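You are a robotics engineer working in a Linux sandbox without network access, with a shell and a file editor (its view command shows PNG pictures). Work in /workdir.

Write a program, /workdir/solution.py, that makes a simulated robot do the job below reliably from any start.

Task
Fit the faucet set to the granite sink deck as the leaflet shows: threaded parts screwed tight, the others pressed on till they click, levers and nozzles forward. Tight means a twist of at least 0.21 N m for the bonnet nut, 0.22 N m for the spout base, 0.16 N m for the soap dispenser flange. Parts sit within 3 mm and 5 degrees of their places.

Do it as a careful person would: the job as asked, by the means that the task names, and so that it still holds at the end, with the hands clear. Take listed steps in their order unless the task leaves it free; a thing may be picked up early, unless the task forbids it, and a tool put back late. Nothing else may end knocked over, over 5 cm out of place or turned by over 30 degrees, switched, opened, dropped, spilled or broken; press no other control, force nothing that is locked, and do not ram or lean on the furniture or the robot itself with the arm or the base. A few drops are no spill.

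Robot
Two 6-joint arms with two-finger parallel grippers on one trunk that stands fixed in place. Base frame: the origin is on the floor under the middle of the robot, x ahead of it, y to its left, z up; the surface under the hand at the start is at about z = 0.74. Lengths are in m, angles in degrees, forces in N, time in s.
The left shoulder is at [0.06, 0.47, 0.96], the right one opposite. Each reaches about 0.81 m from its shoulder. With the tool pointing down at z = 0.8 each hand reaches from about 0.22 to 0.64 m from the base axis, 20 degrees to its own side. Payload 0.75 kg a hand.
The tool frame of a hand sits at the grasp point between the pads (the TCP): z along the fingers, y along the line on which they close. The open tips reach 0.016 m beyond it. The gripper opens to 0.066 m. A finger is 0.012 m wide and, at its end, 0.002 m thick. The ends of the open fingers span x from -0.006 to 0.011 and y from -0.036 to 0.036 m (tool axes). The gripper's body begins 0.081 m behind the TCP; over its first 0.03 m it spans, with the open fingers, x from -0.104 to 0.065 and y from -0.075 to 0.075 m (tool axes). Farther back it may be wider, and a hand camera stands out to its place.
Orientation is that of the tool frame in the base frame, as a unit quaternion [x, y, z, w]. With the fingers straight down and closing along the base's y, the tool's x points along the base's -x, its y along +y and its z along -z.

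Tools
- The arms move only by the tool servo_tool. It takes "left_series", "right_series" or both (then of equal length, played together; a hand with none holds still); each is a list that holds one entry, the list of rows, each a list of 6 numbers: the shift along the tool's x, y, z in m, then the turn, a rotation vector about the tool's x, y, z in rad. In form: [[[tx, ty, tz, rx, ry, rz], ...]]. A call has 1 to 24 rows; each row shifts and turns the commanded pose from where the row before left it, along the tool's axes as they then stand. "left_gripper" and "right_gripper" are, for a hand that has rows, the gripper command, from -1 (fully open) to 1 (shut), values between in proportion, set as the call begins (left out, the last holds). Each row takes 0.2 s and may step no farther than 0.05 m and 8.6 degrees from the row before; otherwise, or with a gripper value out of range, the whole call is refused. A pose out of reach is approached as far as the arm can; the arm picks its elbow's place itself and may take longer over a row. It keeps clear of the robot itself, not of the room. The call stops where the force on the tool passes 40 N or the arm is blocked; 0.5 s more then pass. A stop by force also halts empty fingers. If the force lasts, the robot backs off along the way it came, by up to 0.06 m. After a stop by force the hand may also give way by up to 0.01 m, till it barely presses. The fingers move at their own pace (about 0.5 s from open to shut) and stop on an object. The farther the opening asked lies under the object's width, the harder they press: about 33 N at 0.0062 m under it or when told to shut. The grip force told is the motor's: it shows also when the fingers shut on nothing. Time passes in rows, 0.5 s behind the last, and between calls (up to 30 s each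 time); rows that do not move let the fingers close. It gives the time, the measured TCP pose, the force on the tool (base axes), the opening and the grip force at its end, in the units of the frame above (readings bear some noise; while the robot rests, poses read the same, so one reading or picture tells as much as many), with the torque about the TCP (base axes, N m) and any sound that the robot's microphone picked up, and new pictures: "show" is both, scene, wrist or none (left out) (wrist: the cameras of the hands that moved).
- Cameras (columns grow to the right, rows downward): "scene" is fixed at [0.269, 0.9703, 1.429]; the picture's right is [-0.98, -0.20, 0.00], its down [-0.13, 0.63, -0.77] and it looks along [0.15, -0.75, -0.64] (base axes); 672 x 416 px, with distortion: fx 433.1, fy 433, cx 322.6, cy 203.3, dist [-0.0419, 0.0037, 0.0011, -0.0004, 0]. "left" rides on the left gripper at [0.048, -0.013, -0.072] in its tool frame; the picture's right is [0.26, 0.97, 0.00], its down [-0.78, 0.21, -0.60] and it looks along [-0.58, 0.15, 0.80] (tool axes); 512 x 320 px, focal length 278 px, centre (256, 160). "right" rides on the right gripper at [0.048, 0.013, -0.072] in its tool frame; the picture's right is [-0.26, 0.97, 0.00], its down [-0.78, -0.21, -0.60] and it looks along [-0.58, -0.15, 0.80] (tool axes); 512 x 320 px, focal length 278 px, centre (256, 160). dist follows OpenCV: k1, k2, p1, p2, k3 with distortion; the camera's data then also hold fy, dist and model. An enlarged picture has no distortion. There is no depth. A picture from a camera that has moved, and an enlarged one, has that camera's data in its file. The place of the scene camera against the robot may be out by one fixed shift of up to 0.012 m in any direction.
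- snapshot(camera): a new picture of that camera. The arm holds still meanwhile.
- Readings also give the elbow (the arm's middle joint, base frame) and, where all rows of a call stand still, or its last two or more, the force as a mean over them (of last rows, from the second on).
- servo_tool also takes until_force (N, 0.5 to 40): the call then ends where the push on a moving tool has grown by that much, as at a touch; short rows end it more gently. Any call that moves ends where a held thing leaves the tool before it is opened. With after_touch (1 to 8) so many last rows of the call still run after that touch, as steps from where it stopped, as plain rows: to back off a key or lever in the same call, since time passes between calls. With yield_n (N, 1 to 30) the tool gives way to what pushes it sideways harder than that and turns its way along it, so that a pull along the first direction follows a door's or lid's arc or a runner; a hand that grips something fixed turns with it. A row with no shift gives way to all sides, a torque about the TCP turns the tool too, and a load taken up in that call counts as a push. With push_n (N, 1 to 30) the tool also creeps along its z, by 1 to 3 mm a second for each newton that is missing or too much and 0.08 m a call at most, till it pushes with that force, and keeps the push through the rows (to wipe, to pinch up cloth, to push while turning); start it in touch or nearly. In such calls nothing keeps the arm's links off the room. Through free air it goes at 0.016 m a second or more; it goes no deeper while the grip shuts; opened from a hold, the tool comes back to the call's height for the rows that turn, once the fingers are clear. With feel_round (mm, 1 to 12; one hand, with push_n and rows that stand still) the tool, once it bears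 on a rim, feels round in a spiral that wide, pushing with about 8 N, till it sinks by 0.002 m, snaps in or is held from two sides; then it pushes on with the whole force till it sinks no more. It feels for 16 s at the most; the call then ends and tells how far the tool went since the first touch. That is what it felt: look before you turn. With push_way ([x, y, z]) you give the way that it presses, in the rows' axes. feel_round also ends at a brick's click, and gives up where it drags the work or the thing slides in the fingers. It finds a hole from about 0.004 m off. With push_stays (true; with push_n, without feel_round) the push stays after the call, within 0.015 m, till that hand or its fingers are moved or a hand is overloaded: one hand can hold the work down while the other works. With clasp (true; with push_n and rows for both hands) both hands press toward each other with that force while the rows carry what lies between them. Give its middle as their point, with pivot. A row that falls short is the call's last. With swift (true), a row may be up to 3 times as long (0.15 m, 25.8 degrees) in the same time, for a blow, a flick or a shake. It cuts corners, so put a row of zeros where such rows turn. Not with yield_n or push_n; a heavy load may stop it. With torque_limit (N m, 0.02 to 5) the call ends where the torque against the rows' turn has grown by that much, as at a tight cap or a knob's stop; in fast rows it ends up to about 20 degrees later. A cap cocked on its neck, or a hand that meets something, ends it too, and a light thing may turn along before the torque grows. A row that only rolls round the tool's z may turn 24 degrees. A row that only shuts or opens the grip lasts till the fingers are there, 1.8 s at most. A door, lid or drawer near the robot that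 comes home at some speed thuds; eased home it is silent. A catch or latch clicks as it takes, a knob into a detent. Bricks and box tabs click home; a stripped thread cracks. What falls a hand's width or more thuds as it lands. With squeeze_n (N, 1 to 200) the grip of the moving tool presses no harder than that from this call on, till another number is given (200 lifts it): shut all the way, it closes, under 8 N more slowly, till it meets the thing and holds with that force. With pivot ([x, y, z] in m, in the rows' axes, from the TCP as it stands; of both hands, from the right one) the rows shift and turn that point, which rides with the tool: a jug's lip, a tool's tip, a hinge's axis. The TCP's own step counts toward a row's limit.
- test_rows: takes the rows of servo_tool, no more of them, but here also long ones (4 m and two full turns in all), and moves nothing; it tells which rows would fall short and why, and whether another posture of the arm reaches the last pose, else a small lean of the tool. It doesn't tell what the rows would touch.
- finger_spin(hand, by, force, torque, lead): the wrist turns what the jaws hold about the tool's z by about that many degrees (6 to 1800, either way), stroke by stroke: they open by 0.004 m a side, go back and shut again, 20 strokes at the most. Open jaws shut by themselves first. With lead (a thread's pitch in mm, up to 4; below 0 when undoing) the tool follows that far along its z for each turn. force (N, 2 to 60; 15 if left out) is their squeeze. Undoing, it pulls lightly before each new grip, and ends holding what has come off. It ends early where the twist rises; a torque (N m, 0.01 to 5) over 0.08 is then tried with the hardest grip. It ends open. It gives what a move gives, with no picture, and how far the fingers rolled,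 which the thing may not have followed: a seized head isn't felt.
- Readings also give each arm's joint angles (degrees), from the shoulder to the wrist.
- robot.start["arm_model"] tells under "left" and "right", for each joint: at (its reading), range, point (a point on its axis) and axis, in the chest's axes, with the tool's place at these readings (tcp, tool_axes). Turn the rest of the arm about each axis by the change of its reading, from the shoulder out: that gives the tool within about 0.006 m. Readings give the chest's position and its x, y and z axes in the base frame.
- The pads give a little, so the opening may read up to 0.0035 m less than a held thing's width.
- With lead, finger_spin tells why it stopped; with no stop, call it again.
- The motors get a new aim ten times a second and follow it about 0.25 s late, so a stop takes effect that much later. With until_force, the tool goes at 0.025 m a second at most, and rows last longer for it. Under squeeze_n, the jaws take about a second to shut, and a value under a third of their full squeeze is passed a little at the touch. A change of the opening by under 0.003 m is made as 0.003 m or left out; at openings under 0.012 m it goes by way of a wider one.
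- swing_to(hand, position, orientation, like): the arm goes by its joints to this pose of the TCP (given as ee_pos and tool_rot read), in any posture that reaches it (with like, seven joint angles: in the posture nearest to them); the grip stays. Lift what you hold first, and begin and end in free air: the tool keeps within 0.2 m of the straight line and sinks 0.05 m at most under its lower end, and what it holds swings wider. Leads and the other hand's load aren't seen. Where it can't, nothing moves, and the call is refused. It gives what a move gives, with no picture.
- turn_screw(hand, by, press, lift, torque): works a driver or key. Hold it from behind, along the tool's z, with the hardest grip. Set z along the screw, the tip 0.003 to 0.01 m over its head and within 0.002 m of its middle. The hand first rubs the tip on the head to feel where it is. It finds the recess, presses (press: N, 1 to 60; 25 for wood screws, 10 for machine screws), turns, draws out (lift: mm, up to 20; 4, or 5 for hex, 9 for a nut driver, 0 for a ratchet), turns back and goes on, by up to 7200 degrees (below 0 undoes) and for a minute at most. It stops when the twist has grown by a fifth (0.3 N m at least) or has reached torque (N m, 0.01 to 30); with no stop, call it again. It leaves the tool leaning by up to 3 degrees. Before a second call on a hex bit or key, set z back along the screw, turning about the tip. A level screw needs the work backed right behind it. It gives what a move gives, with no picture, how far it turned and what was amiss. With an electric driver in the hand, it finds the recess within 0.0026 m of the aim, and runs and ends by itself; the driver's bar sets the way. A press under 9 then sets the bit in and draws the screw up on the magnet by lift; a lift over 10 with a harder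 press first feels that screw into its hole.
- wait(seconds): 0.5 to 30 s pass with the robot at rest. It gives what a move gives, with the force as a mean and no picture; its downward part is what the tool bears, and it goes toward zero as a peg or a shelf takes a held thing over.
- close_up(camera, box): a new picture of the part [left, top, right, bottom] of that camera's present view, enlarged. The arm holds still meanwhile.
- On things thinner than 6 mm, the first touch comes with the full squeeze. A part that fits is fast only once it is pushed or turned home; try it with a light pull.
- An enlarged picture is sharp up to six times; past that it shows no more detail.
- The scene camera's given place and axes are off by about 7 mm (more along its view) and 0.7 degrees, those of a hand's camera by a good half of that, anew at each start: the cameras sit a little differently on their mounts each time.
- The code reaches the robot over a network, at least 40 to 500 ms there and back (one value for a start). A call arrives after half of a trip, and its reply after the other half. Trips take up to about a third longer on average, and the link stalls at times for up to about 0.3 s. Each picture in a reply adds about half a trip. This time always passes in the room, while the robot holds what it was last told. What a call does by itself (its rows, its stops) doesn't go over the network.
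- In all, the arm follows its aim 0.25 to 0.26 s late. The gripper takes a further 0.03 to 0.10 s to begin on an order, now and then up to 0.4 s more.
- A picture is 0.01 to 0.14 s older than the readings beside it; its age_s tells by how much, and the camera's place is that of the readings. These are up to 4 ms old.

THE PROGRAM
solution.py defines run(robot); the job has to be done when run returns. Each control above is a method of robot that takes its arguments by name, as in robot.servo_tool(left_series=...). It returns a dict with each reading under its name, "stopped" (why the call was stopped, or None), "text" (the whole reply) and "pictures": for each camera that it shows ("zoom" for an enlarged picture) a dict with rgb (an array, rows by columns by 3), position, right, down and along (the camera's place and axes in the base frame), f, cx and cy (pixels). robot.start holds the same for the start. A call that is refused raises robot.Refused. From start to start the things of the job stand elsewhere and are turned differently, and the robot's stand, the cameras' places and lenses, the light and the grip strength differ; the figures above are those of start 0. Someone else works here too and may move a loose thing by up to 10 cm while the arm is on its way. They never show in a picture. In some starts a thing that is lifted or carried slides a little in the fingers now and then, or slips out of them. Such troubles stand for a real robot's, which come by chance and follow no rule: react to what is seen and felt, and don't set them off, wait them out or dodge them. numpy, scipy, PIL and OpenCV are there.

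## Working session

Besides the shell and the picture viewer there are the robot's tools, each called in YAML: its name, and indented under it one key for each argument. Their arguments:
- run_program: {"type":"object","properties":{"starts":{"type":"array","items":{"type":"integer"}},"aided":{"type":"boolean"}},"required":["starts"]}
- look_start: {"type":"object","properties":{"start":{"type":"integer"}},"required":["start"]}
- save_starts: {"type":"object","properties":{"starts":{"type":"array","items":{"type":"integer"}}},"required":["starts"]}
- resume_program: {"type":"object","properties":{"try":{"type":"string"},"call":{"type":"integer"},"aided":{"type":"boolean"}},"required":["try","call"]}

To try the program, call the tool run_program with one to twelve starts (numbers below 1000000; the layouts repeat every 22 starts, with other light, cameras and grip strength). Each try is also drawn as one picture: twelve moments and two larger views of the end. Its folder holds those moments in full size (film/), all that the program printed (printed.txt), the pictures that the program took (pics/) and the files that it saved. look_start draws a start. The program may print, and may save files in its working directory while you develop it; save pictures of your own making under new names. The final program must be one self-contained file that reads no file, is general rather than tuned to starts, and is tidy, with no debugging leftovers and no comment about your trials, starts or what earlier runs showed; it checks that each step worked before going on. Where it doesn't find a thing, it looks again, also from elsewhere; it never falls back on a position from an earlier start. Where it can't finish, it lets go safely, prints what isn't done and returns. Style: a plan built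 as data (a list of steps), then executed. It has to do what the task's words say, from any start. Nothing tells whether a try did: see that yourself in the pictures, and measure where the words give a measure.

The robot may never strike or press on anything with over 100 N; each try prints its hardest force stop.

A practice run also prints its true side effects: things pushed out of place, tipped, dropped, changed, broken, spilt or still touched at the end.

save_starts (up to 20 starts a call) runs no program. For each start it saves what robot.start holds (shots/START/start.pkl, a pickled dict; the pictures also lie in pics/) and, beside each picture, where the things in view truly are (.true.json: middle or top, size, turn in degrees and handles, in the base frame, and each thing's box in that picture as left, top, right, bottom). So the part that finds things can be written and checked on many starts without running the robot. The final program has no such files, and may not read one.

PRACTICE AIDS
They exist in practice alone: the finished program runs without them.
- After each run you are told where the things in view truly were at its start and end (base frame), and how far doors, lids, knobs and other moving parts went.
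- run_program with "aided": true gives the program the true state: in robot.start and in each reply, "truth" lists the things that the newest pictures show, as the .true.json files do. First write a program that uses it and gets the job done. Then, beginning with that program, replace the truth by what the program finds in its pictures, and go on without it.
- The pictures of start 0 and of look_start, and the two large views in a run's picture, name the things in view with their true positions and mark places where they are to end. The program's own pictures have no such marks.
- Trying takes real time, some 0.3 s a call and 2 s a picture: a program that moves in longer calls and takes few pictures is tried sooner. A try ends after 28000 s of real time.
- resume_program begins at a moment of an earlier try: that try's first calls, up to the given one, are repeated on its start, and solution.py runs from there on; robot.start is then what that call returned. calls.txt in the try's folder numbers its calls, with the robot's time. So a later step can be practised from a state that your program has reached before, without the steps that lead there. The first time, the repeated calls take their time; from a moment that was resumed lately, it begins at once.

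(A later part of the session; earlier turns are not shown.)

```bash
cd /workdir; cat src/30_fit.py src/40_scene.py src/45_find.py
```

```text
# ---------------------------------------------------------------- fitting shapes to pictures

PRIOR = 0.004


def gradients(rgb):
    """Colour gradients along the columns and rows, and the strength at which an edge stands out of the grain."""
    smooth = np.sqrt(cv2.GaussianBlur(rgb.astype(np.float32), (0, 0), 0.7) + 6)
    along_x, along_y = cv2.Sobel(smooth, cv2.CV_32F, 1, 0, scale=1 / 8), cv2.Sobel(smooth, cv2.CV_32F, 0, 1, scale=1 / 8)
    return along_x, along_y, 0.08 + 2 * float(np.percentile(np.sqrt((along_x ** 2 + along_y ** 2).sum(2)), 25))


def edge_field(along_x, along_y, floor):
    """Edge strength from 0 to 1 as complex numbers that point at twice the angle of the edge's normal."""
    xx, yy, xy = (along_x ** 2).sum(2), (along_y ** 2).sum(2), (along_x * along_y).sum(2)
    return np.dstack([xx - yy, 2 * xy]) / (xx + yy + floor ** 2)[..., None]


def look_up(image, pixels):
    """Interpolates an image at an array of pixels (rows x columns x 2)."""
    return cv2.remap(image, pixels.astype(np.float32), None, cv2.INTER_LINEAR)


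class Sighting:
    """The edges of a shape that a view shows, and the picture around them at about grain metres a pixel."""

    def __init__(self, shape, pose, view, grain, others, margin, most):
        self.view = view
        index = shape.outline(apply(inverse(pose), view.eye[None])[0])
        seen = index[view.shows(apply(pose, shape.points[index]), others)]
        self.share = len(seen) / len(index) if len(seen) >= 12 else 0
        if not self.share:
            return
        seen = seen[::len(seen) // most + 1]
        self.local, self.tangents = shape.points[seen], shape.tangents[seen]
        pixels, depth = view.project(apply(pose, self.local))
        self.scale = min(1, np.median(depth) / view.focal / grain)
        self.grain = np.median(depth) / view.focal / self.scale
        self.corner = np.maximum(pixels.min(0) - margin / self.scale, 0).astype(int)
        right, bottom = (pixels.max(0) + margin / self.scale).astype(int)
        crop = view.rgb[self.corner[1]:bottom, self.corner[0]:right]
        self.gradients = gradients(cv2.resize(crop, None, fx=self.scale, fy=self.scale, interpolation=cv2.INTER_AREA))

    def pixels(self, points):
        return (self.view.project(points)[0] - self.corner + 0.5) * self.scale - 0.5

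    def place(self, poses):
        """Points, pixels and image normals of the edges."""
        points = apply(poses, self.local)
        pixels = self.pixels(points)
        along = unit(self.pixels(apply(poses, self.local + 0.1 * MM * self.tangents)) - pixels)
        return points, pixels, along[..., ::-1] * [1, -1]

    def rate(self, poses):
        """How well the edges match at each of many poses."""
        _, pixels, normals = self.place(poses)
        found = look_up(cv2.GaussianBlur(edge_field(*self.gradients), (0, 0), 0.7), pixels)
        return (found[..., 0] * (normals[..., 0] ** 2 - normals[..., 1] ** 2) + found[..., 1] * 2 * normals.prod(-1)).mean(-1)

    def search(self, pose, frame):
        """Edges of the picture within 5 pixels across each edge point (offsets and strengths), and how a
        step of the pose in the frame moves the points that way."""
        points, pixels, normals = self.place(pose)
        offsets = np.arange(-5, 5.1, 0.5)
        spots = pixels[:, None] + offsets[:, None] * normals[:, None]
        along_x, along_y = (look_up(image, spots) for image in self.gradients[:2])
        nx, ny = normals.T[..., None, None]
        across = np.linalg.norm(along_x * nx + along_y * ny, axis=2)
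        before, here, after = across[:, :-2], across[:, 1:-1], across[:, 2:]
        peak = (here > before) & (here >= after)
        offsets = offsets[1:-1] + peak * 0.25 * (before - after) / np.minimum(before - 2 * here + after, -1e-9)
        strength = peak * np.maximum(here - 2 * np.linalg.norm(along_y * nx - along_x * ny, axis=2)[:, 1:-1], 0) ** 2
        moves = np.concatenate([np.broadcast_to(frame[:3, None, :3].transpose(2, 1, 0), (3,) + points.shape),
                                np.cross(frame[:3, :3].T[:, None], points - frame[:3, 3])])
        effect = ((self.pixels(points + 1e-5 * moves) - pixels) * normals).sum(-1).T / 1e-5
        return offsets, strength / (strength + self.gradients[2] ** 2), effect


def sightings(shape, pose, views, grain, others=(), margin=8, most=500):
    found = [Sighting(shape, pose, view, grain, others, margin, most) for view in views]
    return [sighting for sighting in found if sighting.share]


def refine(shape, pose, views, spread, frame=None, others=(), grains=(0.7, 0.35), expected=None):
    """Fits a pose to the views and returns it with the share of its edges that were found.

    The spread gives the likely shift (mm) and turn (degrees) from the expected pose, along the frame's axes.
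    """
    frame = shift(*apply(pose, shape.middle[None])[0]) if frame is None else frame
    stiffness = (np.array(spread) * np.repeat([MM, DEG], 3)) ** -2.0
    start = inverse(frame) @ (pose if expected is None else expected)
    step, score = to_step(inverse(frame) @ pose @ inverse(start)), 0.0
    for grain in grains:
        seen = sightings(shape, pose, views, grain * MM, others)
        if not seen:
            return pose, 0.0
        trust = np.concatenate([np.full(len(s.local), 25 * math.sqrt(s.share) / len(s.local) / (0.25 + (0.15 * MM / s.grain) ** 2))
                                for s in seen])
        for widths in ((1.8, 1.3, 1.0), (1.0, 0.8, 0.7)):
            offsets, strength, effect = map(np.concatenate, zip(*[sighting.search(pose, frame) for sighting in seen]))
            change = np.zeros(6)
            for width in widths:
                match = strength * np.exp(-0.5 * ((offsets - (effect @ change)[:, None]) / width) ** 2)
                weights = match * (trust / (match.sum(1) + 0.15))[:, None]
                change = np.linalg.solve(effect.T * weights.sum(1) @ effect + np.diag(stiffness),
                                         effect.T @ (weights * offsets).sum(1) - stiffness * step)
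            step += change
            pose = frame @ from_step(step) @ start
        score = score or np.average(match.max(1), weights=trust)
    return pose, score


def locate(shape, pose, views, spread, frame=None, others=(), tries=3, grain=0.9):
    """Like refine, but first searches all the poses within three times the spread."""
    frame = shift(*apply(pose, shape.middle[None])[0]) if frame is None else frame
    sizes = np.array(spread) * np.repeat([MM, DEG], 3)
    seen = sightings(shape, pose, views, grain * MM, others, 8 + 4 * max(spread[:3]) / grain, 160)
    if not seen:
        return pose, 0.0
    points = apply(inverse(frame) @ pose, seen[0].local)
    moves = sizes * np.r_[1, 1, 1, [np.sqrt((np.cross(axis, points) ** 2).sum(1).mean()) for axis in np.eye(3)]]
    pitch = seen[0].grain * 1.3
    while np.prod(2 * np.floor(3 * moves / pitch) + 1) > 9000:
        pitch *= 1.1
    grid = np.stack(np.meshgrid(*[np.arange(-(3 * move // pitch), 3 * move // pitch + 1) * pitch / max(move, 1e-9)
                                  for move in moves]), -1).reshape(-1, 6)
    grid = grid[(grid ** 2).sum(1) < 11]
    poses = frame @ from_step(grid * sizes) @ inverse(frame) @ pose
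    merit = np.average([s.rate(poses) for s in seen], 0, [s.share for s in seen]) - PRIOR * (grid ** 2).sum(1)
    fits = []
    for _ in range(tries):
        best = merit.argmax()
        fits.append(refine(shape, poses[best], views, spread, frame, others, expected=pose))
        merit[np.linalg.norm((grid - grid[best]) * moves, axis=1) < 2.5 * pitch] = -1
    return max(fits, key=lambda fit: fit[1] - PRIOR * ((to_step(inverse(frame) @ fit[0] @ inverse(pose) @ frame) / sizes) ** 2).sum())
# ---------------------------------------------------------------- what is where

FIXTURES = ("tray", "rails", "stand", "leaflet")
# The robot's own body fills the space up to this x and z.
BODY = (0.185, 0.835)


@dataclass(eq=False)
class Thing:
    kind: str
    shape: Shape
    pose: np.ndarray
    loose: bool = False

    @property
    def middle(self):
        return apply(self.pose, self.shape.middle[None])[0]

    @property
    def is_part(self):
        return self.loose and self.kind not in FIXTURES

    def moved(self, motion):
        return Thing(self.kind, self.shape, motion @ self.pose, self.loose)

    def overlaps(self, other):
        """Whether much of one of the two lies in the same space as the other."""
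        mine, theirs = (apply(thing.pose, thing.shape.sparse) for thing in (self, other))
        reach, share = (20 * MM, 0.1) if other.kind == "leaflet" else (6 * MM, 0.3)
        return (cKDTree(theirs).query(mine)[0] < reach).sum() > share * min(len(mine), len(theirs))


def box_points(*limits):
    """A coarse grid over the faces of a box."""
    grid = np.array(list(itertools.product(*[np.linspace(low, high, (high - low) // 17 + 2) for low, high in limits])))
    return grid[np.isclose(grid[..., None], limits).any((1, 2))]


class Hand:
    """Points on the gripper, each with the index of the margin that it has to keep from things."""

    def __init__(self):
        grid = np.stack(np.meshgrid(*[np.linspace(0, 1, 24)] * 3), -1).reshape(-1, 3)
        u, v, w = grid[((grid == 0) | (grid == 1)).any(1)].T[..., None]
        finger = np.vstack([sum(share * ((1 - u) * ((1 - v) * level[0] + v * level[1]) + u * ((1 - v) * level[2] + v * level[3]))
                                for share, level in ((1 - w, piece[:4]), (w, piece[4:]))) for piece in FINGER])
        tip = np.vstack([FINGER[0][:4], thinned(finger[finger[:, 2] > -8 * MM], 3.5 * MM)])
        root = thinned(finger[finger[:, 2] <= -8 * MM], 8 * MM)
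        boxes = [((-22, 22), (-76, 76), (-103, -71)), ((22, 44), (-16, 16), (-92, -78)), ((-118, -68), (-24, 24), (-142, -97)),
                 ((-68, -22), (-20, 20), (-135, -108)), ((-42, 22), (-34, 34), (-230, -103))]
        cube = np.array(list(itertools.product((-8, 0, 8), repeat=3))) @ [[0.26, 0.97, 0], [-0.78, 0.21, -0.6], [-0.58, 0.15, 0.8]]
        self.finger = np.vstack([tip, root])
        self.body = np.vstack([box_points(*box) for box in boxes] + [(cube + [53.5, -14.5, -80]) * [1, side, 1] for side in (1, -1)]) * MM
        self.margins = np.r_[np.tile(np.repeat([0, 1], [len(tip), len(root)]), 2), np.full(len(self.body), 2)]

    def points(self, gap):
        finger = self.finger + [0, gap / 2, 0]
        return np.vstack([finger, finger * [1, -1, 1], self.body])


class Relief:
    """Height maps of the things on the table, grown by several margins."""

    CELL, CORNER, SIZE = 1.5 * MM, np.array([0.1, -0.85]), (620, 1160)

    def __init__(self, table, things, caution):
        self.table, self.margins = table, np.maximum(np.array([1.5, 4.5, 9, 18]) * caution, 1.5 * (caution > 0)) * MM
        heights = np.zeros(self.SIZE, np.float32)
        heights[:round((BODY[0] - self.CORNER[0]) / self.CELL)] = BODY[1]
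        for thing in things:
            points = apply(thing.pose, thing.shape.surface)
            np.maximum.at(heights, self.cells(points), points[:, 2] - 3 * MM * (thing.kind in FIXTURES))
        heights = cv2.morphologyEx(heights, cv2.MORPH_CLOSE, np.ones((5, 5)))
        self.maps = np.array([margin + cv2.dilate(heights, cv2.getStructuringElement(
            cv2.MORPH_ELLIPSE, (2 * round(margin / self.CELL) + 1,) * 2)) for margin in self.margins])

    def cells(self, points):
        cells = np.clip(((points[..., :2] - self.CORNER) / self.CELL).astype(int), 0, np.array(self.SIZE) - 1)
        return cells[..., 0], cells[..., 1]

    def touches(self, points, margins):
        """Which points come closer to a thing than their margins."""
        return points[..., 2] < self.maps[(margins, *self.cells(points))]

    def crowding(self, points, margins, dip=0.5 * MM):
        """For each set of points: infinite if it hits something, else growing as it comes near things.

        The fingertips may be aimed into the table by the dip, since the arm gives way.
        """
        lowest = (points[..., 2] - self.margins[margins] - dip * (margins > 0)).min(-1) + self.margins[0] - self.table
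        cost = 0.1 * np.sqrt(self.touches(points, margins + 1).sum(-1)) + np.maximum(1 - lowest / (2 * MM), 0)
        return np.where(self.touches(points, margins).any(-1) | (lowest < -dip), np.inf, cost)


class Scene:
    """The things on the table, those that are lost from sight, its height, and points that span an area that is sure to be table."""

    def __init__(self):
        self.shapes, self.hand = build_shapes(), Hand()
        self.things, self.unseen, self.table, self.area = [], [], TABLE, None

    def add(self, kind, pose, loose=False):
        self.things.append(Thing(kind, self.shapes[kind], pose, loose))
        return self.things[-1]

    def of_kind(self, *kinds):
        return [thing for thing in self.things if thing.kind in kinds]

    @property
    def deck(self):
        return self.of_kind("deck")[0]

    def on_deck(self):
        return [thing for thing in self.things if not thing.loose]

    def move_deck(self, motion):
        for thing in self.on_deck():
            thing.pose = motion @ thing.pose

    def assembly(self):
        return Group([(thing.shape, thing.pose) for thing in self.on_deck()])

    def relief(self, without=None, caution=1.0, things=None):
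        bottom = apply(without.pose, without.shape.surface)[:, 2].min() if without else self.table
        things = [thing for thing in things or self.things + self.unseen if thing is not without]
        return Relief(np.clip(bottom, self.table - 1.5 * MM, self.table), things, caution)

    def around(self, point, *without):
        """(shape, pose) of the things that may hide a point."""
        return [(thing.shape, thing.pose) for thing in self.things
                if thing not in without and np.linalg.norm(thing.middle - point) < thing.shape.radius + 0.12]
# ---------------------------------------------------------------- finding things

MERIT = operator.itemgetter(0)


class Overview:
    """Level edges at each height over the table, as a map fused from many views."""

    CELL, CORNER, SIZE = 2 * MM, np.array([0.14, -0.7]), (380, 780)

    def __init__(self, views, table):
        self.table, self.levels, self.layers = table, {}, []
        for view in views:
            along_x, along_y, floor = gradients(view.rgb)
            field = edge_field(along_x, along_y, 1.5 * floor) @ [1, 1j]
            rays = view.rays(np.indices(view.size).T)
            slope = -unit(rays)[..., 2]
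            weight = view.clear * (slope > 0.5) * slope ** 4 / (view.eye[2] - table) ** 2
            tangents = 1j * np.sqrt(field)
            across = np.cross(rays, np.dstack([tangents.real, tangents.imag]) @ view.pose[:3, :2].T)[..., :2] @ [1, 1j]
            field = weight * np.abs(field) * np.exp(2j * np.angle(across))
            self.layers.append((view, cv2.GaussianBlur(np.dstack([field.real, field.imag, weight]), (0, 0), 0.6).astype(np.float16)))

    def blot_out(self, things):
        """Leaves out all that shows these things or is hidden by them."""
        self.levels = {}
        for (view, layer), thing in itertools.product(self.layers, things):
            pixels, depth = view.project(apply(thing.pose, thing.shape.sparse))
            if (depth > 0.05).any():
                outline = cv2.convexHull(pixels[depth > 0.05].astype(np.int32))
                layer[cv2.fillConvexPoly(np.zeros(layer.shape[:2], np.uint8), outline, 1) > 0] = 0

    def level(self, index):
        """The map at a height of so many cells, as two planes like those of edge_field."""
        if index not in self.levels:
            total = np.zeros(self.SIZE + (3,), np.float32)
            plane = np.array([[0, self.CELL, self.CORNER[0]], [self.CELL, 0, self.CORNER[1]], [0, 0, self.table + index * self.CELL], [0, 0, 1]])
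            for view, layer in self.layers:
                lens = np.array([[view.focal, 0, view.centre[0], 0], [0, view.focal, view.centre[1], 0], [0, 0, 1, 0]])
                total += cv2.warpPerspective(layer.astype(np.float32), lens @ inverse(view.pose) @ plane, self.SIZE[::-1], flags=cv2.WARP_INVERSE_MAP | 1)
            self.levels[index] = np.moveaxis(total[..., :2] / (total[..., 2:] + 3), -1, 0).copy()
        return self.levels[index]

    def search(self, shape, poses, count):
        """The best places for a shape, each in the best of several poses about the origin of the table."""
        best, choice = np.zeros(self.SIZE, np.float32), np.zeros(self.SIZE, int)
        for number, pose in enumerate(poses):
            index = shape.outline(apply(inverse(pose), np.array([[0, 0, 0.2 + 4 * shape.radius]]))[0])
            index = np.random.default_rng(0).permutation(index[np.abs(shape.tangents[index] @ pose[2, :3]) < 0.5])[:110]
            cells = np.rint(apply(pose, shape.points[index]) / self.CELL).astype(int)
            ways = -(shape.tangents[index] @ pose[:2, :3].T @ [1, 1j]) ** 2 / len(index)
            pad = np.abs(cells[:, :2]).max(0)
            score = np.zeros(self.SIZE - 2 * pad, np.float32)
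            for (x, y, z), way in zip(cells + [*pad, 0], ways):
                for plane, factor in zip(self.level(z), (way.real, way.imag)):
                    cv2.scaleAdd(plane[x:x + len(score), y:y + score.shape[1]], factor, score, score)
            score = np.pad(score, np.c_[pad, pad])
            choice[score > best] = number
            best = np.maximum(best, score)
        peaks = np.argwhere((best == ndimage.maximum_filter(best, 11)) & (best > 0))
        return [shift(*self.CORNER + np.array([x, y]) * self.CELL, self.table) @ poses[choice[x, y]]
                for x, y in peaks[np.argsort(-best[tuple(peaks.T)])[:count]]]


def turned(shape, pose, period=2 * math.pi):
    """A pose at all headings within a period, in steps that move the shape by a few millimetres."""
    return list(turn(2, np.linspace(0, period, int(period * shape.radius / (4.4 * MM)) + 1, endpoint=False)) @ pose)


def best_views(views, points, others, count):
    """The views that show the points most fully and from nearest."""
    points = points[::len(points) // 40 + 1]
    merits = np.array([view.shows(points).mean() ** 2 / np.linalg.norm(view.eye - points.mean(0)) for view in views])
    for index in np.argsort(-merits)[:2 * count]:
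        merits[index] *= views[index].shows(points, others).mean() / max(views[index].shows(points).mean(), 0.01)
    return [views[index] for index in np.argsort(-merits)[:count] if merits[index] > 0]


def colour_match(shape, pose, views, others):
    """From -1 to 1: how far the coloured faces have the colour of their finish."""
    verdicts = []
    for view in views:
        points = apply(pose, shape.surface)
        index = np.flatnonzero((shape.finishes != "chrome") & ((shape.normals @ pose[:3, :3].T * unit(view.eye - points)).sum(1) > 0.4))
        index = index[::len(index) // 300 + 1]
        index = index[view.shows(points[index], [(shape, pose), *others])]
        red, green, blue = view.rgb[tuple(np.rint(view.project(points[index])[0]).astype(int).T[::-1])].T + 8.0
        tests = {"black": green < 95, "white": (green > 115) & (np.abs(np.log(red / blue)) < 0.45), "brass": red > 1.55 * blue,
                 "red": red > 1.3 * green, "blue": blue > 1.15 * green}
        verdicts += [(finish, test) for finish, passed in tests.items() for test in passed[shape.finishes[index] == finish]]
    shares = [np.mean([test for finish, test in verdicts if finish == name]) for name in {finish for finish, _ in verdicts}]
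    return 2 * np.mean(shares) - 1 if shares else 0.0


def confirm(shape, pose, views, spread, others=(), count=7):
    """Fits a pose to the best of many views, and returns how well its edges and colours match there, and the pose."""
    views = best_views(views, apply(pose, shape.points), others, count)
    pose, _ = refine(shape, pose, views, spread, others=others, grains=(1.2, 0.8))
    seen = sightings(shape, pose, views, 0.8 * MM, others)
    match = np.average([s.rate(pose[None])[0] for s in seen], weights=[s.share / s.grain ** 2 for s in seen]) if seen else 0.0
    return match * (1 + 0.35 * colour_match(shape, pose, views, others) if isinstance(shape, Shape) else 1), pose
```

```bash
cd /workdir; cat src/50_grasp.py src/60_route.py
```

```text
# ---------------------------------------------------------------- grasps

SPINS = np.arange(0, 360, 5) * DEG
PITCHES = np.arange(-175, 181, 5) * DEG


@dataclass(frozen=True)
class Grip:
    """A round or hexagonal stretch of a part's axis that the fingers may close on (mm, degrees).

    Only a firm grip serves to fasten the part.
    """
    low: float
    high: float
    width: float
    opening: float = 0.0
    sides: int = 0
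    cost: float = 0.0
    shut: float = 0.0
    depth: float = 9.0
    steepest: float = 62.0
    firm: bool = True

    @property
    def gap(self):
        return min((self.opening or self.width + 16) * MM, GRIP_OPEN)

    def poses(self):
        """Tool poses in the part's frame, by spin about the stretch and pitch from its top."""
        length, pitch = self.high - self.low, PITCHES
        pad_z = 16.5 - np.minimum(min(length / 2, self.depth), max(self.depth, 9) - 3 * np.sin(pitch) ** 2)
        pad_x = 3 + np.clip(2 * np.sin(2 * pitch), -1, 1) * max(0, 5 - length / 3)
        corners = (16.5 - pad_z) * -np.cos(pitch) - (np.array([[-2], [8]]) - pad_x) * np.sin(pitch)
        middle = (self.low + self.high) / 2
        height = np.where(np.cos(pitch) > 0, np.maximum(middle, self.low - corners.min(0)), np.minimum(middle, self.high - corners.max(0)))
        return turn(2, SPINS)[:, None] @ shift(z=height * MM) @ hand_down(0, pitch) @ shift(-pad_x * MM, 0, -pad_z * MM)


GRIPS = {
    "gasket": [Grip(-2, 5, 52, 66, shut=50), Grip(0, 3, 52, 66, cost=1, shut=50)],
    "cartridge": [Grip(27, 36, 12.6, 30)],
    "spout base": [Grip(14, 34, 36)],
    "nut": [Grip(2.5, 15, 32, sides=6), Grip(2.5, 15, 36, 48, cost=2, firm=False)],
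    "escutcheon": [Grip(10, 29, 45.5)],
    "lever": [Grip(14, 30, 27), Grip(20, 30, 27, cost=0.3)],
    "button": [Grip(10, 17, 22, 36)],
    "cap": [Grip(2.5, 15, 35.4), Grip(10, 16, 35.4, 45, cost=2, depth=3.5, firm=False)],
    "cover": [Grip(27, 51, 41)],
    "flange": [Grip(9, 22, 31)],
    "holder": [Grip(23, 40, 32), Grip(33, 40, 31, 41, cost=2, depth=3.5, firm=False)],
    "pump": [Grip(53.5, 61, 22, 32), Grip(63, 78, 7, 17, cost=0.3, depth=5), Grip(30, 50, 12, 22, cost=0.3),
             Grip(53.5, 61, 22, 31, cost=1.5, depth=3), Grip(30, 50, 12, 21, cost=1.5, depth=2.7)],
    "pump head": [Grip(3, 20, 23), Grip(14, 21, 23, 33, cost=2, depth=3.5, firm=False)],
    "sprayer": [Grip(34, 58, 24), Grip(60, 80, 25.5, cost=0.1), Grip(88, 106, 26.8, cost=0.2),
                Grip(34, 58, 24, 31, cost=1.5), Grip(10, 28, 20, 28, cost=2, firm=False)],
    "spout": [Grip(low, low + 20, 20, 38, cost=low / 100, depth=12, steepest=82) for low in (52, 72, 92, 112)],
    "air gap body": [Grip(12, 32, 30)],
    "soap stud": [Grip(4, 15, 20)],
}
# The top faces that the fingertips can press on: inner and outer radius, and height (mm).
TOPS = {"lever": (4.5, 12, 32), "button": (0, 10, 18.5), "cap": (0, 16, 16), "cover": (0, 16, 57.5), "holder": (11.7, 15.4, 40),
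        "pump head": (0, 10, 22)}
KEYED = ("lever", "pump head", "sprayer", "spout")

# How a part can rest on the table: the lean of its axis and its roll about it (degrees), and how unusual that is.
STANDING, UPSIDE_DOWN = (0, 0, 0), (180, 0, 1)
RESTS = {
    "gasket": [STANDING],
    "cartridge": [STANDING, (79.6, 0, 1)],
    "spout base": [STANDING, (105, 0, 1), UPSIDE_DOWN],
    "nut": [STANDING, (90, 0, 1), UPSIDE_DOWN],
    "escutcheon": [STANDING, (97, 0, 1), UPSIDE_DOWN],
    "lever": [STANDING, (93.5, 82.5, 1), (93.5, -82.5, 1), (174, 0, 1)],
    "button": [STANDING, (45, 0, 1), UPSIDE_DOWN],
    "cap": [STANDING, (90, 0, 1), UPSIDE_DOWN],
    "cover": [STANDING, (90, 0, 0)],
    "flange": [STANDING, (107, 0, 1), UPSIDE_DOWN],
    "holder": [STANDING, (105, 0, 1), (56, 0, 1), UPSIDE_DOWN],
    "pump": [(81, 0, 0)],
    "pump head": [STANDING, (90, 81, 1), (90, -81, 1), UPSIDE_DOWN],
    "sprayer": [(89, 90, 0), (89, -90, 0)],
    "spout": [(91, 90, 1), (91, -90, 1)],
}


def family(kind):
    """The kind without its colour."""
    return kind.split(" ", 1)[1] if kind.startswith(("red ", "blue ", "hot ", "cold ")) else kind


class Grasps:
    """All the ways to hold one kind of part, as arrays by grip, spin and pitch."""

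    def __init__(self, kind, shape, hand):
        self.hand, self.grips, self.keyed = hand, GRIPS[family(kind)], family(kind) in KEYED
        self.round = not self.keyed and not self.grips[0].sides
        self.poses = np.array([grip.poses() for grip in self.grips])
        self.rests = rest_poses(kind, shape)
        self.costs = np.zeros(self.poses.shape[:3])
        self.flimsy = np.reshape([0 if grip.firm else np.inf for grip in self.grips], (-1, 1, 1))
        for grip, poses, costs in zip(self.grips, self.poses, self.costs):
            costs += grip.cost
            if kind == "spout":
                costs += np.where(np.abs(np.cos(SPINS)) < 0.6, (np.cos(SPINS) / 0.3) ** 2, np.inf)[:, None]
            if grip.sides:
                costs[np.abs(wrap(SPINS - math.pi / 2, 2 * math.pi / grip.sides)) > DEG] = np.inf
            points = np.vstack([hand.points(gap) - [0, 0, back] for gap in ((grip.width + 7) * MM, grip.gap) for back in (0, 15 * MM)])
            room = self.room(shape, 0, poses if self.keyed else poses[:1], points, np.tile(np.array([0.5, 0.5, 6])[hand.margins], 4))
            costs += np.where(room < 0, np.inf, 0)
            if self.keyed:
                room = self.room(shape, grip.width / 2 + 2.5, poses, hand.points(grip.width * MM), 0)
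                costs += np.where(room < 1.5, np.inf, np.maximum(4 - room, 0) / 1.5)

    @staticmethod
    def room(shape, radius, poses, points, needed):
        """By how many mm points of the hand clear, at each pose, what a shape has outside a radius (mm) of its axis."""
        across = (np.indices(shape.solid.shape[:2]).T - 1) * shape.cell + shape.low[:2]
        solid = shape.solid & (np.linalg.norm(across, axis=-1).T >= radius * MM)[..., None]
        room = ndimage.distance_transform_edt(~np.pad(solid, 14)) * shape.cell / MM
        cells = (np.clip(shape.cells(apply(row, points)) + 14, 0, np.array(room.shape) - 1) for row in poses)
        return np.array([(room[tuple(np.moveaxis(row, -1, 0))] - needed).min(-1) for row in cells])

    def rate(self, arm, pose, relief, budget=np.inf, any_spin=False):
        """Cost of each grasp for a part at this pose: infinite where the arm can't take and lift it within the budget."""
        costs = self.costs.min(1, keepdims=True) + 0 * self.poses[..., 0, 0] if any_spin else self.costs.copy()
        costs[-self.poses[..., :3, 2] @ pose[2, :3] < math.cos(self.grips[0].steepest * DEG)] = np.inf
        index = costs < budget
        costs[index] += posture_costs(arm, pose @ self.poses[index])
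        for k, grip in enumerate(self.grips):
            for gap, dip in ((grip.gap, 3.5 * MM), (grip.width * MM, 0.5 * MM)):
                for index in np.array_split(np.argwhere((costs < budget)[k]), 6):
                    points = apply(pose @ self.poses[(k, *index.T)], self.hand.points(gap))
                    costs[(k, *index.T)] += relief.crowding(points, self.hand.margins, dip) / 2
        return np.where(costs < budget, costs, np.inf)

    def shared(self, costs):
        """A round part may be turned in the hand at no cost, so any spin counts for all."""
        return costs if self.keyed else np.broadcast_to(costs.min(1, keepdims=True), costs.shape)


def posture_costs(arm, tools):
    """Infinite where the arm can't stand at the tool pose and just above it; else low for an easy posture."""
    q, above = arm.solve(tools), arm.solve(shift(z=0.05) @ tools)
    wrist = tools[..., :3, 3] - arm.hand * tools[..., :3, 2]
    fine = arm.comfortable(q) & arm.comfortable(above) & (wrist[..., 0] > 0.16) & (np.abs(q[..., 3] - above[..., 3]) < 40 * DEG)
    bend, kink = np.minimum(q[..., 2], above[..., 2]) - arm.crank, np.minimum(np.abs(q[..., 4]), np.abs(above[..., 4]))
    cost = (((tools[..., 2, 0] + 0.35) / 0.6) ** 2 + (tools[..., 2, 1] / 0.5) ** 2 + (22 * DEG / bend) ** 3 + (27 * DEG / kink) ** 3
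            + (q[..., 1] / (67 * DEG)) ** 20 + (q[..., 3] / (100 * DEG)) ** 4 + (q[..., 5] / (140 * DEG)) ** 4)
    return np.where(fine, cost, np.inf)


def rest_poses(kind, shape):
    """The poses in which a part lies on the plane z = 0 with its middle over the origin, each with how unusual it is."""
    poses = []
    for lean, roll, oddness in RESTS.get(family(kind), ()):
        pose = turn(1, lean * DEG) @ turn(2, roll * DEG)
        middle = apply(pose, shape.middle[None])[0]
        poses.append((shift(-middle[0], -middle[1], -apply(pose, shape.points)[:, 2].min()) @ pose, oddness))
    return poses
# ---------------------------------------------------------------- routes

DETOUR = 2.5
HOPELESS = 60
RING_TILT = 20 * DEG


@dataclass
class Move:
    """Take a part with this arm and grasp, and bring it to the pose."""
    cost: float
    arm: Arm
    grip: Grip
    grasp: np.ndarray
    pose: np.ndarray
    final: bool

    def __lt__(self, other):
        return self.cost < other.cost


def stroke_costs(costs, steps):
    """Cost of starting at each spin and turning clockwise by so many steps of spin."""
    return np.mean([np.roll(costs, k, 1) for k in range(steps + 1)], 0)


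class Router:
    """Chooses the arm and grasp that get a part to its goal, if need be by way of a free spot on the table."""

    def __init__(self, scene, arms):
        self.scene, self.arms, self.known = scene, arms, {}

    def grasps(self, thing):
        if thing.kind not in self.known:
            self.known[thing.kind] = Grasps(thing.kind, thing.shape, self.scene.hand)
        return self.known[thing.kind]

    def best(self, grasps, arm, taking, leaving, pose, final):
        """The cheapest move, given the costs of the grasps at both ends."""
        total = taking + grasps.shared(leaving)
        grip, spin, pitch = np.unravel_index(total.argmin(), total.shape)
        if not grasps.keyed:
            pose = pose @ turn(2, SPINS[leaving[grip, :, pitch].argmin()] - SPINS[spin])
        return Move(total.min(), arm, grasps.grips[grip], grasps.poses[grip, spin, pitch], pose, final)

    def spots(self, relief, radius):
        """Free places among the things on the table, the roomiest first."""
        area = ConvexHull(self.scene.area).equations
        grid = np.stack(np.meshgrid(np.arange(0.27, 0.6, 0.006), np.arange(-0.5, 0.5, 0.006)), -1).reshape(-1, 2)
        grid = grid[(grid @ area[:, :2].T + area[:, 2] < -radius).all(1)]
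        room = cv2.distanceTransform((relief.maps[0] < relief.table).astype(np.uint8), cv2.DIST_L2, 5)[relief.cells(grid)] * relief.CELL
        spots = []
        for index in np.argsort(np.abs(grid[:, 1]) / 6 - np.minimum(room, radius + 0.04)):
            if room[index] > radius and all(np.linalg.norm(grid[index] - spot) > 0.045 for spot in spots):
                spots.append(grid[index])
        return spots[:24]

    def onward(self, grasps, pose, relief, finishing, budget):
        """Cost of taking a part up again from this pose and getting it home."""
        upright = pose[2, 2] > 0.99 and grasps.round
        return min((grasps.rate(arm, pose, relief, budget - grasps.shared(costs), upright) + grasps.shared(costs)).min()
                   for arm, costs in finishing.items())

    @staticmethod
    def cheapest(moves, what):
        if min(moves).cost >= HOPELESS:
            raise Failed(f"there is no way to {what}")
        return min(moves)

    def next_move(self, thing, goal, step):
        for caution in (1.0, 0.33, 0.0):
            move = self.search(thing, goal, step, self.scene.relief(thing, caution))
            if move.cost < HOPELESS:
                break
        return self.cheapest([move], f"bring the {thing.kind}")

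    def search(self, thing, goal, step, relief):
        grasps = self.grasps(thing)
        taking = {arm: grasps.rate(arm, thing.pose, relief) for arm in self.arms}
        fitting = {arm: grasps.rate(arm, goal, relief, any_spin=not grasps.keyed) + grasps.flimsy for arm in self.arms}
        if step.twist:
            fitting = {arm: np.minimum(stroke_costs(costs, 12), stroke_costs(costs, 6) + 1.5) for arm, costs in fitting.items()}
        if step.ring:
            fitting = {arm: np.roll(costs, -round(RING_TILT / (5 * DEG)), 2) for arm, costs in fitting.items()}
        best = min(self.best(grasps, arm, taking[arm], fitting[arm], goal, True) for arm in self.arms)
        best.cost, finishing = min(best.cost, HOPELESS), dict(fitting)
        for angle in np.arange(-160, 181, 20) * DEG if thing.kind == "sprayer" else ():
            pose, detour = goal @ turn(2, angle), DETOUR + abs(angle)
            for arm in self.arms:
                leaving = grasps.rate(arm, pose, relief, best.cost - detour) + detour + grasps.flimsy
                finishing[arm] = np.minimum(finishing[arm], leaving)
                best = min(best, self.best(grasps, arm, taking[arm], leaving, pose, True))
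        least = DETOUR + 1 + sum(min(costs.min() for costs in end.values()) for end in (taking, finishing))
        for pose, detour in self.stopovers(thing, relief):
            if best.cost <= least:
                break
            for arm in self.arms:
                budget = best.cost - detour - min(costs.min() for costs in finishing.values()) - grasps.shared(taking[arm])
                leaving = grasps.rate(arm, shift(z=2.5 * MM) @ pose, relief, budget, grasps.round)
                move = self.best(grasps, arm, taking[arm], leaving + detour, pose, False)
                if move < best:
                    progress = angle_between(thing.pose[:3, 2], UP) - angle_between(pose[:3, 2], UP)
                    move.cost += min(self.onward(grasps, pose, relief, finishing, best.cost - move.cost), 30 - 5 * progress)
                    best = min(best, move)
        return best

    def next_turn(self, thing, goal):
        """The move that turns a part in its seat as far as it can towards its goal."""
        grasps, relief, moves = self.grasps(thing), self.scene.relief(thing), []
        angle = heading(inverse(thing.pose) @ goal)
        for arm in self.arms:
            worst = grasps.rate(arm, thing.pose, relief)
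            for turned in np.linspace(0, angle, int(abs(angle) / (15 * DEG)) + 2)[1:]:
                pose = thing.pose @ turn(2, turned)
                worst = np.maximum(worst, grasps.rate(arm, pose, relief, np.where(np.isfinite(worst), np.inf, 0)))
                moves.append(self.best(grasps, arm, worst, 10 * abs(angle - turned), pose, True))
        return self.cheapest(moves, f"turn the {thing.kind}")

    def regrasp(self, thing, threaded):
        """The move that takes hold of a part where it is."""
        grasps, relief, moves = self.grasps(thing), self.scene.relief(thing), []
        for arm in self.arms:
            costs = grasps.rate(arm, thing.pose, relief) + grasps.flimsy
            if threaded:
                costs += stroke_costs(grasps.rate(arm, thing.pose, relief, any_spin=True), 6)
            moves.append(self.best(grasps, arm, costs, np.zeros_like(costs), thing.pose, True))
        return self.cheapest(moves, f"take hold of the {thing.kind}")

    def push_on(self, thing):
        """The move that sets the fingertips on a part's top, as upright as can be."""
        inner, outer, height = TOPS[family(thing.kind)]
        grip, relief, moves = Grip(height, height, 0, inner + outer - 2), self.scene.relief(thing), []
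        grasps = (turn(2, SPINS)[:, None] @ shift(z=height * MM) @ hand_down(0, PITCHES[np.abs(PITCHES) < 50 * DEG])).reshape(-1, 4, 4)
        grasps = grasps @ shift(-3 * MM, 0, -16.5 * MM)
        tools = thing.pose @ grasps
        shared = relief.crowding(apply(tools, self.scene.hand.points(grip.gap)), self.scene.hand.margins) + 30 * (1 + grasps[:, 2, 2])
        for arm in self.arms:
            costs = shared + posture_costs(arm, tools)
            moves.append(Move(costs.min(), arm, grip, grasps[costs.argmin()], thing.pose, True))
        return self.cheapest(moves, f"press on the {thing.kind}")

    def drag(self, handle, motion):
        """The move that holds a thing on the deck while the deck makes a motion."""
        scene, grasps = self.scene, self.grasps(handle)
        after = [thing if thing.loose else thing.moved(motion) for thing in scene.things if thing is not handle]
        ends = (handle.pose, scene.relief(handle)), (motion @ handle.pose, scene.relief(things=after))
        costs = {arm: sum(grasps.rate(arm, *end) for end in ends) + grasps.flimsy for arm in self.arms}
        return min(self.best(grasps, arm, costs[arm], np.zeros_like(costs[arm]), motion @ handle.pose, True) for arm in self.arms)

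    def clear_away(self, thing, coming):
        """The move that takes a part to a spot which stays free when other things come."""
        grasps, moves = self.grasps(thing), [Move(HOPELESS, *[None] * 5)]
        later = self.scene.relief(thing, things=self.scene.things + coming)
        taking = {arm: np.minimum(*[grasps.rate(arm, thing.pose, self.scene.relief(thing, caution)) + risk for caution, risk in ((1, 0), (0.33, 3))])
                  for arm in self.arms}
        for (pose, detour), arm in itertools.product(self.stopovers(thing, later), self.arms):
            if min(moves).cost > DETOUR + 1 + taking[arm].min():
                leaving = grasps.rate(arm, shift(z=2.5 * MM) @ pose, later, min(moves).cost - detour - grasps.shared(taking[arm]), grasps.round)
                moves.append(self.best(grasps, arm, taking[arm], leaving + detour, pose, False))
        return self.cheapest(moves, f"clear the {thing.kind} away")

    def aside(self, arm, thing, hold):
        """A pose on the table at which an arm can leave the part that it holds, else the one where it took it."""
        relief, hand, options = self.scene.relief(thing), self.scene.hand, [(HOPELESS, thing.pose)]
        for pose, detour in self.stopovers(thing, relief):
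            poses = pose @ turn(2, [0] if self.grasps(thing).keyed else SPINS[::3])
            tools = shift(z=2.5 * MM) @ poses @ inverse(hold)
            costs = detour + posture_costs(arm, tools) + relief.crowding(apply(tools, hand.points(arm.gap + 0.012)), hand.margins)
            options.append((costs.min(), poses[costs.argmin()]))
        return min(options, key=MERIT)[1]

    def stopovers(self, thing, relief):
        """Poses in which a part can be left on the table and taken anew, with the cost of doing so."""
        grasps = self.grasps(thing)
        for spot in self.spots(relief, 0.02):
            for rest, oddness in grasps.rests:
                for yaw in SPINS[::6] if grasps.keyed or abs(rest[2, 2]) < 0.99 else [0] if grasps.round else SPINS[:12:3]:
                    pose = shift(*spot, self.scene.table) @ turn(2, yaw) @ rest
                    if not relief.touches(apply(pose, thing.shape.sparse), 2).any():
                        yield pose, DETOUR + 2 * oddness
```

```bash
cd /workdir; cat src/70_work.py src/75_plan.py
```

```text
# ---------------------------------------------------------------- handling parts

LIFTS = np.array([25, 50, 90, 140, 200, 260]) * MM
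FOUND = 0.25
PADS = shift(3 * MM, 0, 9 * MM)


def corners(shape):
    return np.array(list(itertools.product(*zip(shape.low, shape.high))))


class Handler:
    """Moves one arm at a time, takes parts and lets go of them."""

    def __init__(self, robot):
        self.arms = [Arm(robot, "left"), Arm(robot, "right")]
        self.scene = Scene()
        self.router = Router(self.scene, self.arms)
        self.random = np.random.default_rng(0)
        self.arm = None
        self.load = self.hold = self.grip = None

    # -- getting about

    def use(self, arm):
        if self.arm is not arm:
            self.park()
        self.arm = arm

    def park(self):
        self.travel(shift(0.22, 0.55 * self.arm.side, 1.12) @ hand_down(0, 0))

    def clear(self, path, relief, margin=3):
        """Whether the hand and its load keep clear of all things along a path of joint vectors."""
        points = self.scene.hand.points(self.arm.gap)
        if self.load:
            points = np.vstack([points, apply(self.hold, self.load.shape.sparse)])
        else:
            points = np.vstack([points, self.scene.hand.points((1 - self.arm.grip) / 2 * GRIP_OPEN)[:-len(self.scene.hand.body)]])
        points = apply(self.arm.chain(path)[-1], points)
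        return (points[..., 2].min() > relief.table + relief.margins[margin] and points[..., 0].min() > 0.02
                and not relief.touches(points, margin).any())

    def column(self, q, relief):
        """Joint vectors that lift the hand from q stage by stage, drawn towards the shoulder as far as the reach demands."""
        arm, stages, drawn = self.arm, [q], 0.0
        tool = arm.chain(q)[-1]
        inward = unit((arm.shoulder - tool[:3, 3]) * [1, 1, 0])
        for lift in LIFTS:
            draws = drawn + np.arange(0, 0.1, 0.005)
            options = arm.solve(shift(*(lift * UP + draws[:, None] * inward).T) @ tool, stages[-1])
            fine = np.flatnonzero(arm.reaches(options))
            if not len(fine) or self.clear(stages[-1][None], relief, 1) and not self.clear(np.linspace(stages[-1], options[fine[0]], 4), relief, 0):
                break
            stages, drawn = stages + [options[fine[0]]], draws[fine[0]]
        return stages

    def way_to(self, start, end, relief):
        """Via points that go up from the start, across and down to the end; None if there are none."""
        ups, downs = self.column(start, relief), self.column(end, relief)
        for i, j in sorted(itertools.product(range(len(ups)), range(len(downs))), key=sum):
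            near = np.abs(ups[i] - downs[j]).max() < 15 * DEG
            if self.clear(np.linspace(ups[i], downs[j], 8 if near else 30), relief, 2 if near else 3):
                return ups[1:i + 1] + ups[i:i + 1] * (i > 0) + downs[j:j + 1] * (j > 0) + downs[j::-1]
        return None

    def travel(self, tool, **options):
        arm, relief = self.arm, self.scene.relief(self.load)
        end = arm.solve(tool)
        if np.isnan(end).any():
            raise Failed("out of reach")
        if not arm.aim_known:
            arm.swing(arm.goal)
        vias = self.way_to(arm.goal, end, relief)
        if vias is None:
            home = arm.solve(shift(0.3, 0.25 * arm.side, 1.1) @ hand_down(-0.5 * arm.side, 0.2))
            halves = self.way_to(arm.goal, home, relief), self.way_to(home, end, relief)
            if None in halves:
                raise Failed("no free way")
            vias = halves[0] + halves[1]
        arm.trim = np.zeros(3)
        arm.journey(arm.legs(vias), **options)
        self.feel_load()
        if arm.cut_short:
            raise Lost("the arm was stopped on its way")

    def standoff(self, tool):
        """The tool pose drawn back along the fingers until the hand is clear of all things."""
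        relief = self.scene.relief()
        for distance in (0.025, 0.04, 0.06, 0.08, 0.11):
            back = tool @ shift(z=-distance)
            if self.clear(self.arm.solve(back, self.arm.solve(tool))[None], relief, 2):
                break
        return back

    # -- looking

    @staticmethod
    def places_near(tool, rises):
        """Tool poses above and behind the given one, and how far off each is."""
        back = unit(tool[:3, 0] * [1, 1, 0])
        offsets = np.array(list(itertools.product(range(-45, 130, 15), range(-30, 35, 15), rises))) * MM
        offsets = offsets @ [back, np.cross(UP, back), UP]
        return list(zip(shift(*offsets.T) @ tool, 4 * np.linalg.norm(offsets, axis=1)))

    def cameras(self, arm, yaws, tilts):
        """Tool poses at the origin, and for each the place of the camera and its free line of sight."""
        tools = hand_down(yaws * DEG, tilts * DEG) @ turn(0, self.random.uniform(-15, 15, len(yaws)) * DEG)
        cameras = tools @ inverse(arm.sample.tool) @ arm.sample.pose
        return tools, cameras[:, :3, 3], unit(cameras[:, :3, 2] - 0.15 * cameras[:, :3, 1])

    def places_round(self, thing):
        """Tool poses of any orientation that look obliquely at a thing, and how awkward each is."""
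        arm, count = self.arm, 900
        tools, eyes, sights = self.cameras(arm, self.random.uniform(-180, 180, count), self.random.uniform(-75, 35, count))
        farther = self.random.uniform(0, 0.1, count)
        tools = shift(*(thing.middle - eyes - (0.11 + 1.5 * thing.shape.radius + farther)[:, None] * sights).T) @ tools
        awkward = 0.5 + 1.5 * farther + 0.5 * np.abs(sights[:, 2] + 0.72)
        return list(zip(*(values[arm.comfortable(arm.solve(tools))] for values in (tools, awkward))))

    def lookout(self, places, points, blockers=(), margin=3):
        """Of (tool pose, cost), the free pose from which the camera best sees the points past the fingers and the load."""
        arm, relief = self.arm, self.scene.relief(self.load)
        view = arm.sample.with_gap(arm.gap if self.load else (1 - arm.grip) / 2 * GRIP_OPEN)
        views = [view.within(view.tool @ inverse(tool)) for tool, _ in places]
        hopes = np.array([moved.shows(points).mean() - cost for moved, (_, cost) in zip(views, places)])
        options = []
        for index in np.argsort(-hopes):
            if options and (len(options) > 50 or hopes[index] < max(options, key=MERIT)[0]):
                break
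            tool, cost = places[index]
            q = arm.solve(tool)
            if arm.comfortable(q) and self.clear(q[None], relief, margin):
                in_front = list(blockers) + ([(self.load.shape, tool @ self.hold)] if self.load else [])
                options.append((views[index].shows(points, in_front).mean() - cost, tool))
        if not options:
            raise Failed("no place to look from")
        return max(options, key=MERIT)[1]

    def look_at(self, thing, tool=None):
        """A view of the thing, from near a tool pose if that shows enough of it."""
        points = apply(thing.pose, thing.shape.sparse)
        places = self.places_round(thing) + (self.places_near(tool, (30, 50, 70, 100)) if tool is not None else [])
        self.arm.set_gap(GRIP_OPEN)
        self.travel(self.lookout(places, points[::len(points) // 60 + 1], self.scene.around(thing.middle, thing)), show="wrist")
        return self.arm.view()

    def sight(self, thing, view):
        """Corrects the pose of a resting thing."""
        lean = 0.2 if thing.pose[2, 2] > 0.999 and thing.kind != "spout" else 1.5
        pose, score = locate(thing.shape, thing.pose, [view], (3.5, 3.5, 1.2, lean, lean, 5),
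                             others=self.scene.around(thing.middle, thing))
        if score < FOUND:
            raise Lost(f"the {thing.kind} is not where it was")
        thing.pose = pose

    def measure_hold(self):
        """Finds how the load lies in the fingers, as far as it can be seen."""
        arm, load = self.arm, self.load
        view = arm.view().enlarged(apply(arm.pose @ self.hold, corners(load.shape)))
        others = [(shape, inverse(view.tool) @ pose) for shape, pose in self.scene.around(view.tool[:3, 3], load)]
        guesses = [(0.06, (1.2, 0.4, 1.2, 1, 1.5, 1), PADS), (0, (3.5, 0.4, 3.5, 1.5, 7, 2), PADS)]
        if not self.router.grasps(load).round:
            guesses.append((0, (1, 1, 1, 1, 1, 9), self.hold @ shift(z=self.grip.low * MM)))
        fits = [(locate(load.shape, self.hold, [view.within(view.tool)], spread, frame, others), favour) for favour, spread, frame in guesses]
        (hold, score), _ = max(fits, key=lambda fit: fit[0][1] + fit[1])
        if 0 < score < FOUND:
            raise Failed(f"the {load.kind} lies badly in the fingers")
        self.hold = hold

    def feel_load(self):
        if self.load and self.arm.gap < max(self.grip.width - 6, 2) * MM:
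            kind, self.load = self.load.kind, None
            raise Lost(f"the {kind} is not in the fingers")

    # -- taking and letting go

    def aim_at(self, thing, move):
        """Looks at a thing from near the grasp; returns False if it has shifted so far that the move has to be planned anew."""
        self.use(move.arm)
        planned = thing.pose @ move.grasp
        self.sight(thing, self.look_at(thing, planned))
        return np.linalg.norm((thing.pose @ move.grasp - planned)[:3, 3]) < 5 * MM

    def grab(self, thing, move):
        arm, tool = self.arm, thing.pose @ move.grasp
        arm.set_gap(move.grip.gap)
        self.travel(self.standoff(tool))
        arm.approach(tool, tool[:3, 2])
        if arm.cut_short or (arm.target - arm.pose)[:3, 3] @ tool[:3, 2] > 5 * MM:
            raise Lost(f"the fingers met something on their way to the {thing.kind}")
        arm.fingers(move.grip.shut * MM)
        self.load, self.hold, self.grip = thing, inverse(arm.pose) @ thing.pose, move.grip
        self.hold[1, 3], arm.clicks = inverse(move.grasp)[1, 3], 0
        self.feel_load()

    def lift(self):
        self.arm.glide(shift(z=0.048) @ self.arm.target, step=0.008, show="wrist")
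        self.feel_load()
        self.measure_hold()

    def let_go(self):
        arm = self.arm
        if self.load.loose:
            self.load.pose = arm.pose @ self.hold
        self.load = None
        arm.fingers(self.grip.gap)
        if not arm.aim_known:
            arm.swing(arm.q)
        arm.glide(self.standoff(arm.target), step=0.008)

    def set_down(self, pose):
        thing, tool = self.load, pose @ inverse(self.hold)
        self.travel(shift(z=0.03) @ tool)
        self.arm.approach(shift(z=-MM) @ tool, -UP)
        self.let_go()
        thing.pose = shift(*((thing.pose - pose)[:3, 3] * [1, 1, 0])) @ pose

    def pick_up(self, thing, move):
        """Takes and lifts a thing; returns False if the move has to be planned anew."""
        if not self.aim_at(thing, move):
            return False
        self.grab(thing, move)
        self.lift()
        return True
# ---------------------------------------------------------------- the plan

@dataclass(frozen=True)
class Step:
    """A part and its station, and how it is fastened there.

    Three heights over the deck (mm) tell where the part first meets its seat, how far it slides in under a
    light touch, and where it is home. It is screwed to a twist (N m), or pressed with up to a push (N), till it
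    clicks if it has a catch. A part that the fingers can't follow all the way is released over its seat (mm).
    A ring is hooked on at a slant, and a part that swivels can still be turned in its seat.
    """
    part: str
    station: str
    entry: float
    slides: float
    seat: float
    twist: float = 0.0
    push: float = 33.0
    clicks: bool = False
    release: float = 0.0
    ring: bool = False
    swivels: bool = False


PLAN = [
    Step("gasket", "spout stud", 25, 12, 0, push=10, release=5, ring=True),
    Step("blue cartridge", "cold valve", 22, 18.5, 1),
    Step("red cartridge", "hot valve", 22, 18.5, 1),
    Step("spout base", "spout stud", 25, 8, 3, twist=0.22),
    Step("nut", "cold valve", 25, 21, 13, twist=0.21),
    Step("nut", "hot valve", 25, 21, 13, twist=0.21),
    Step("escutcheon", "cold valve", 29, 0, 0, push=12),
    Step("escutcheon", "hot valve", 29, 0, 0, push=12),
    Step("cold lever", "cold valve", 57, 43, 37, clicks=True),
    Step("hot lever", "hot valve", 57, 43, 37, clicks=True),
    Step("blue button", "cold valve", 69, 65.5, 62, clicks=True),
    Step("red button", "hot valve", 69, 65.5, 62, clicks=True),
    Step("cap", "air gap body", 34, 28, 22, clicks=True),
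    Step("cover", "air gap body", 38, 8, 0, clicks=True),
    Step("flange", "soap stud", 15, 8, 0, twist=0.16),
    Step("holder", "sprayer hole", 0, -8, -14, clicks=True),
    Step("pump", "soap stud", 4, -28, -28, push=10),
    Step("pump head", "soap stud", 50, 45, 39, clicks=True, swivels=True),
    Step("sprayer", "sprayer hole", 26, -4, -4, push=10, swivels=True),
    Step("spout", "spout stud", 43, 19, 14, clicks=True),
]
```

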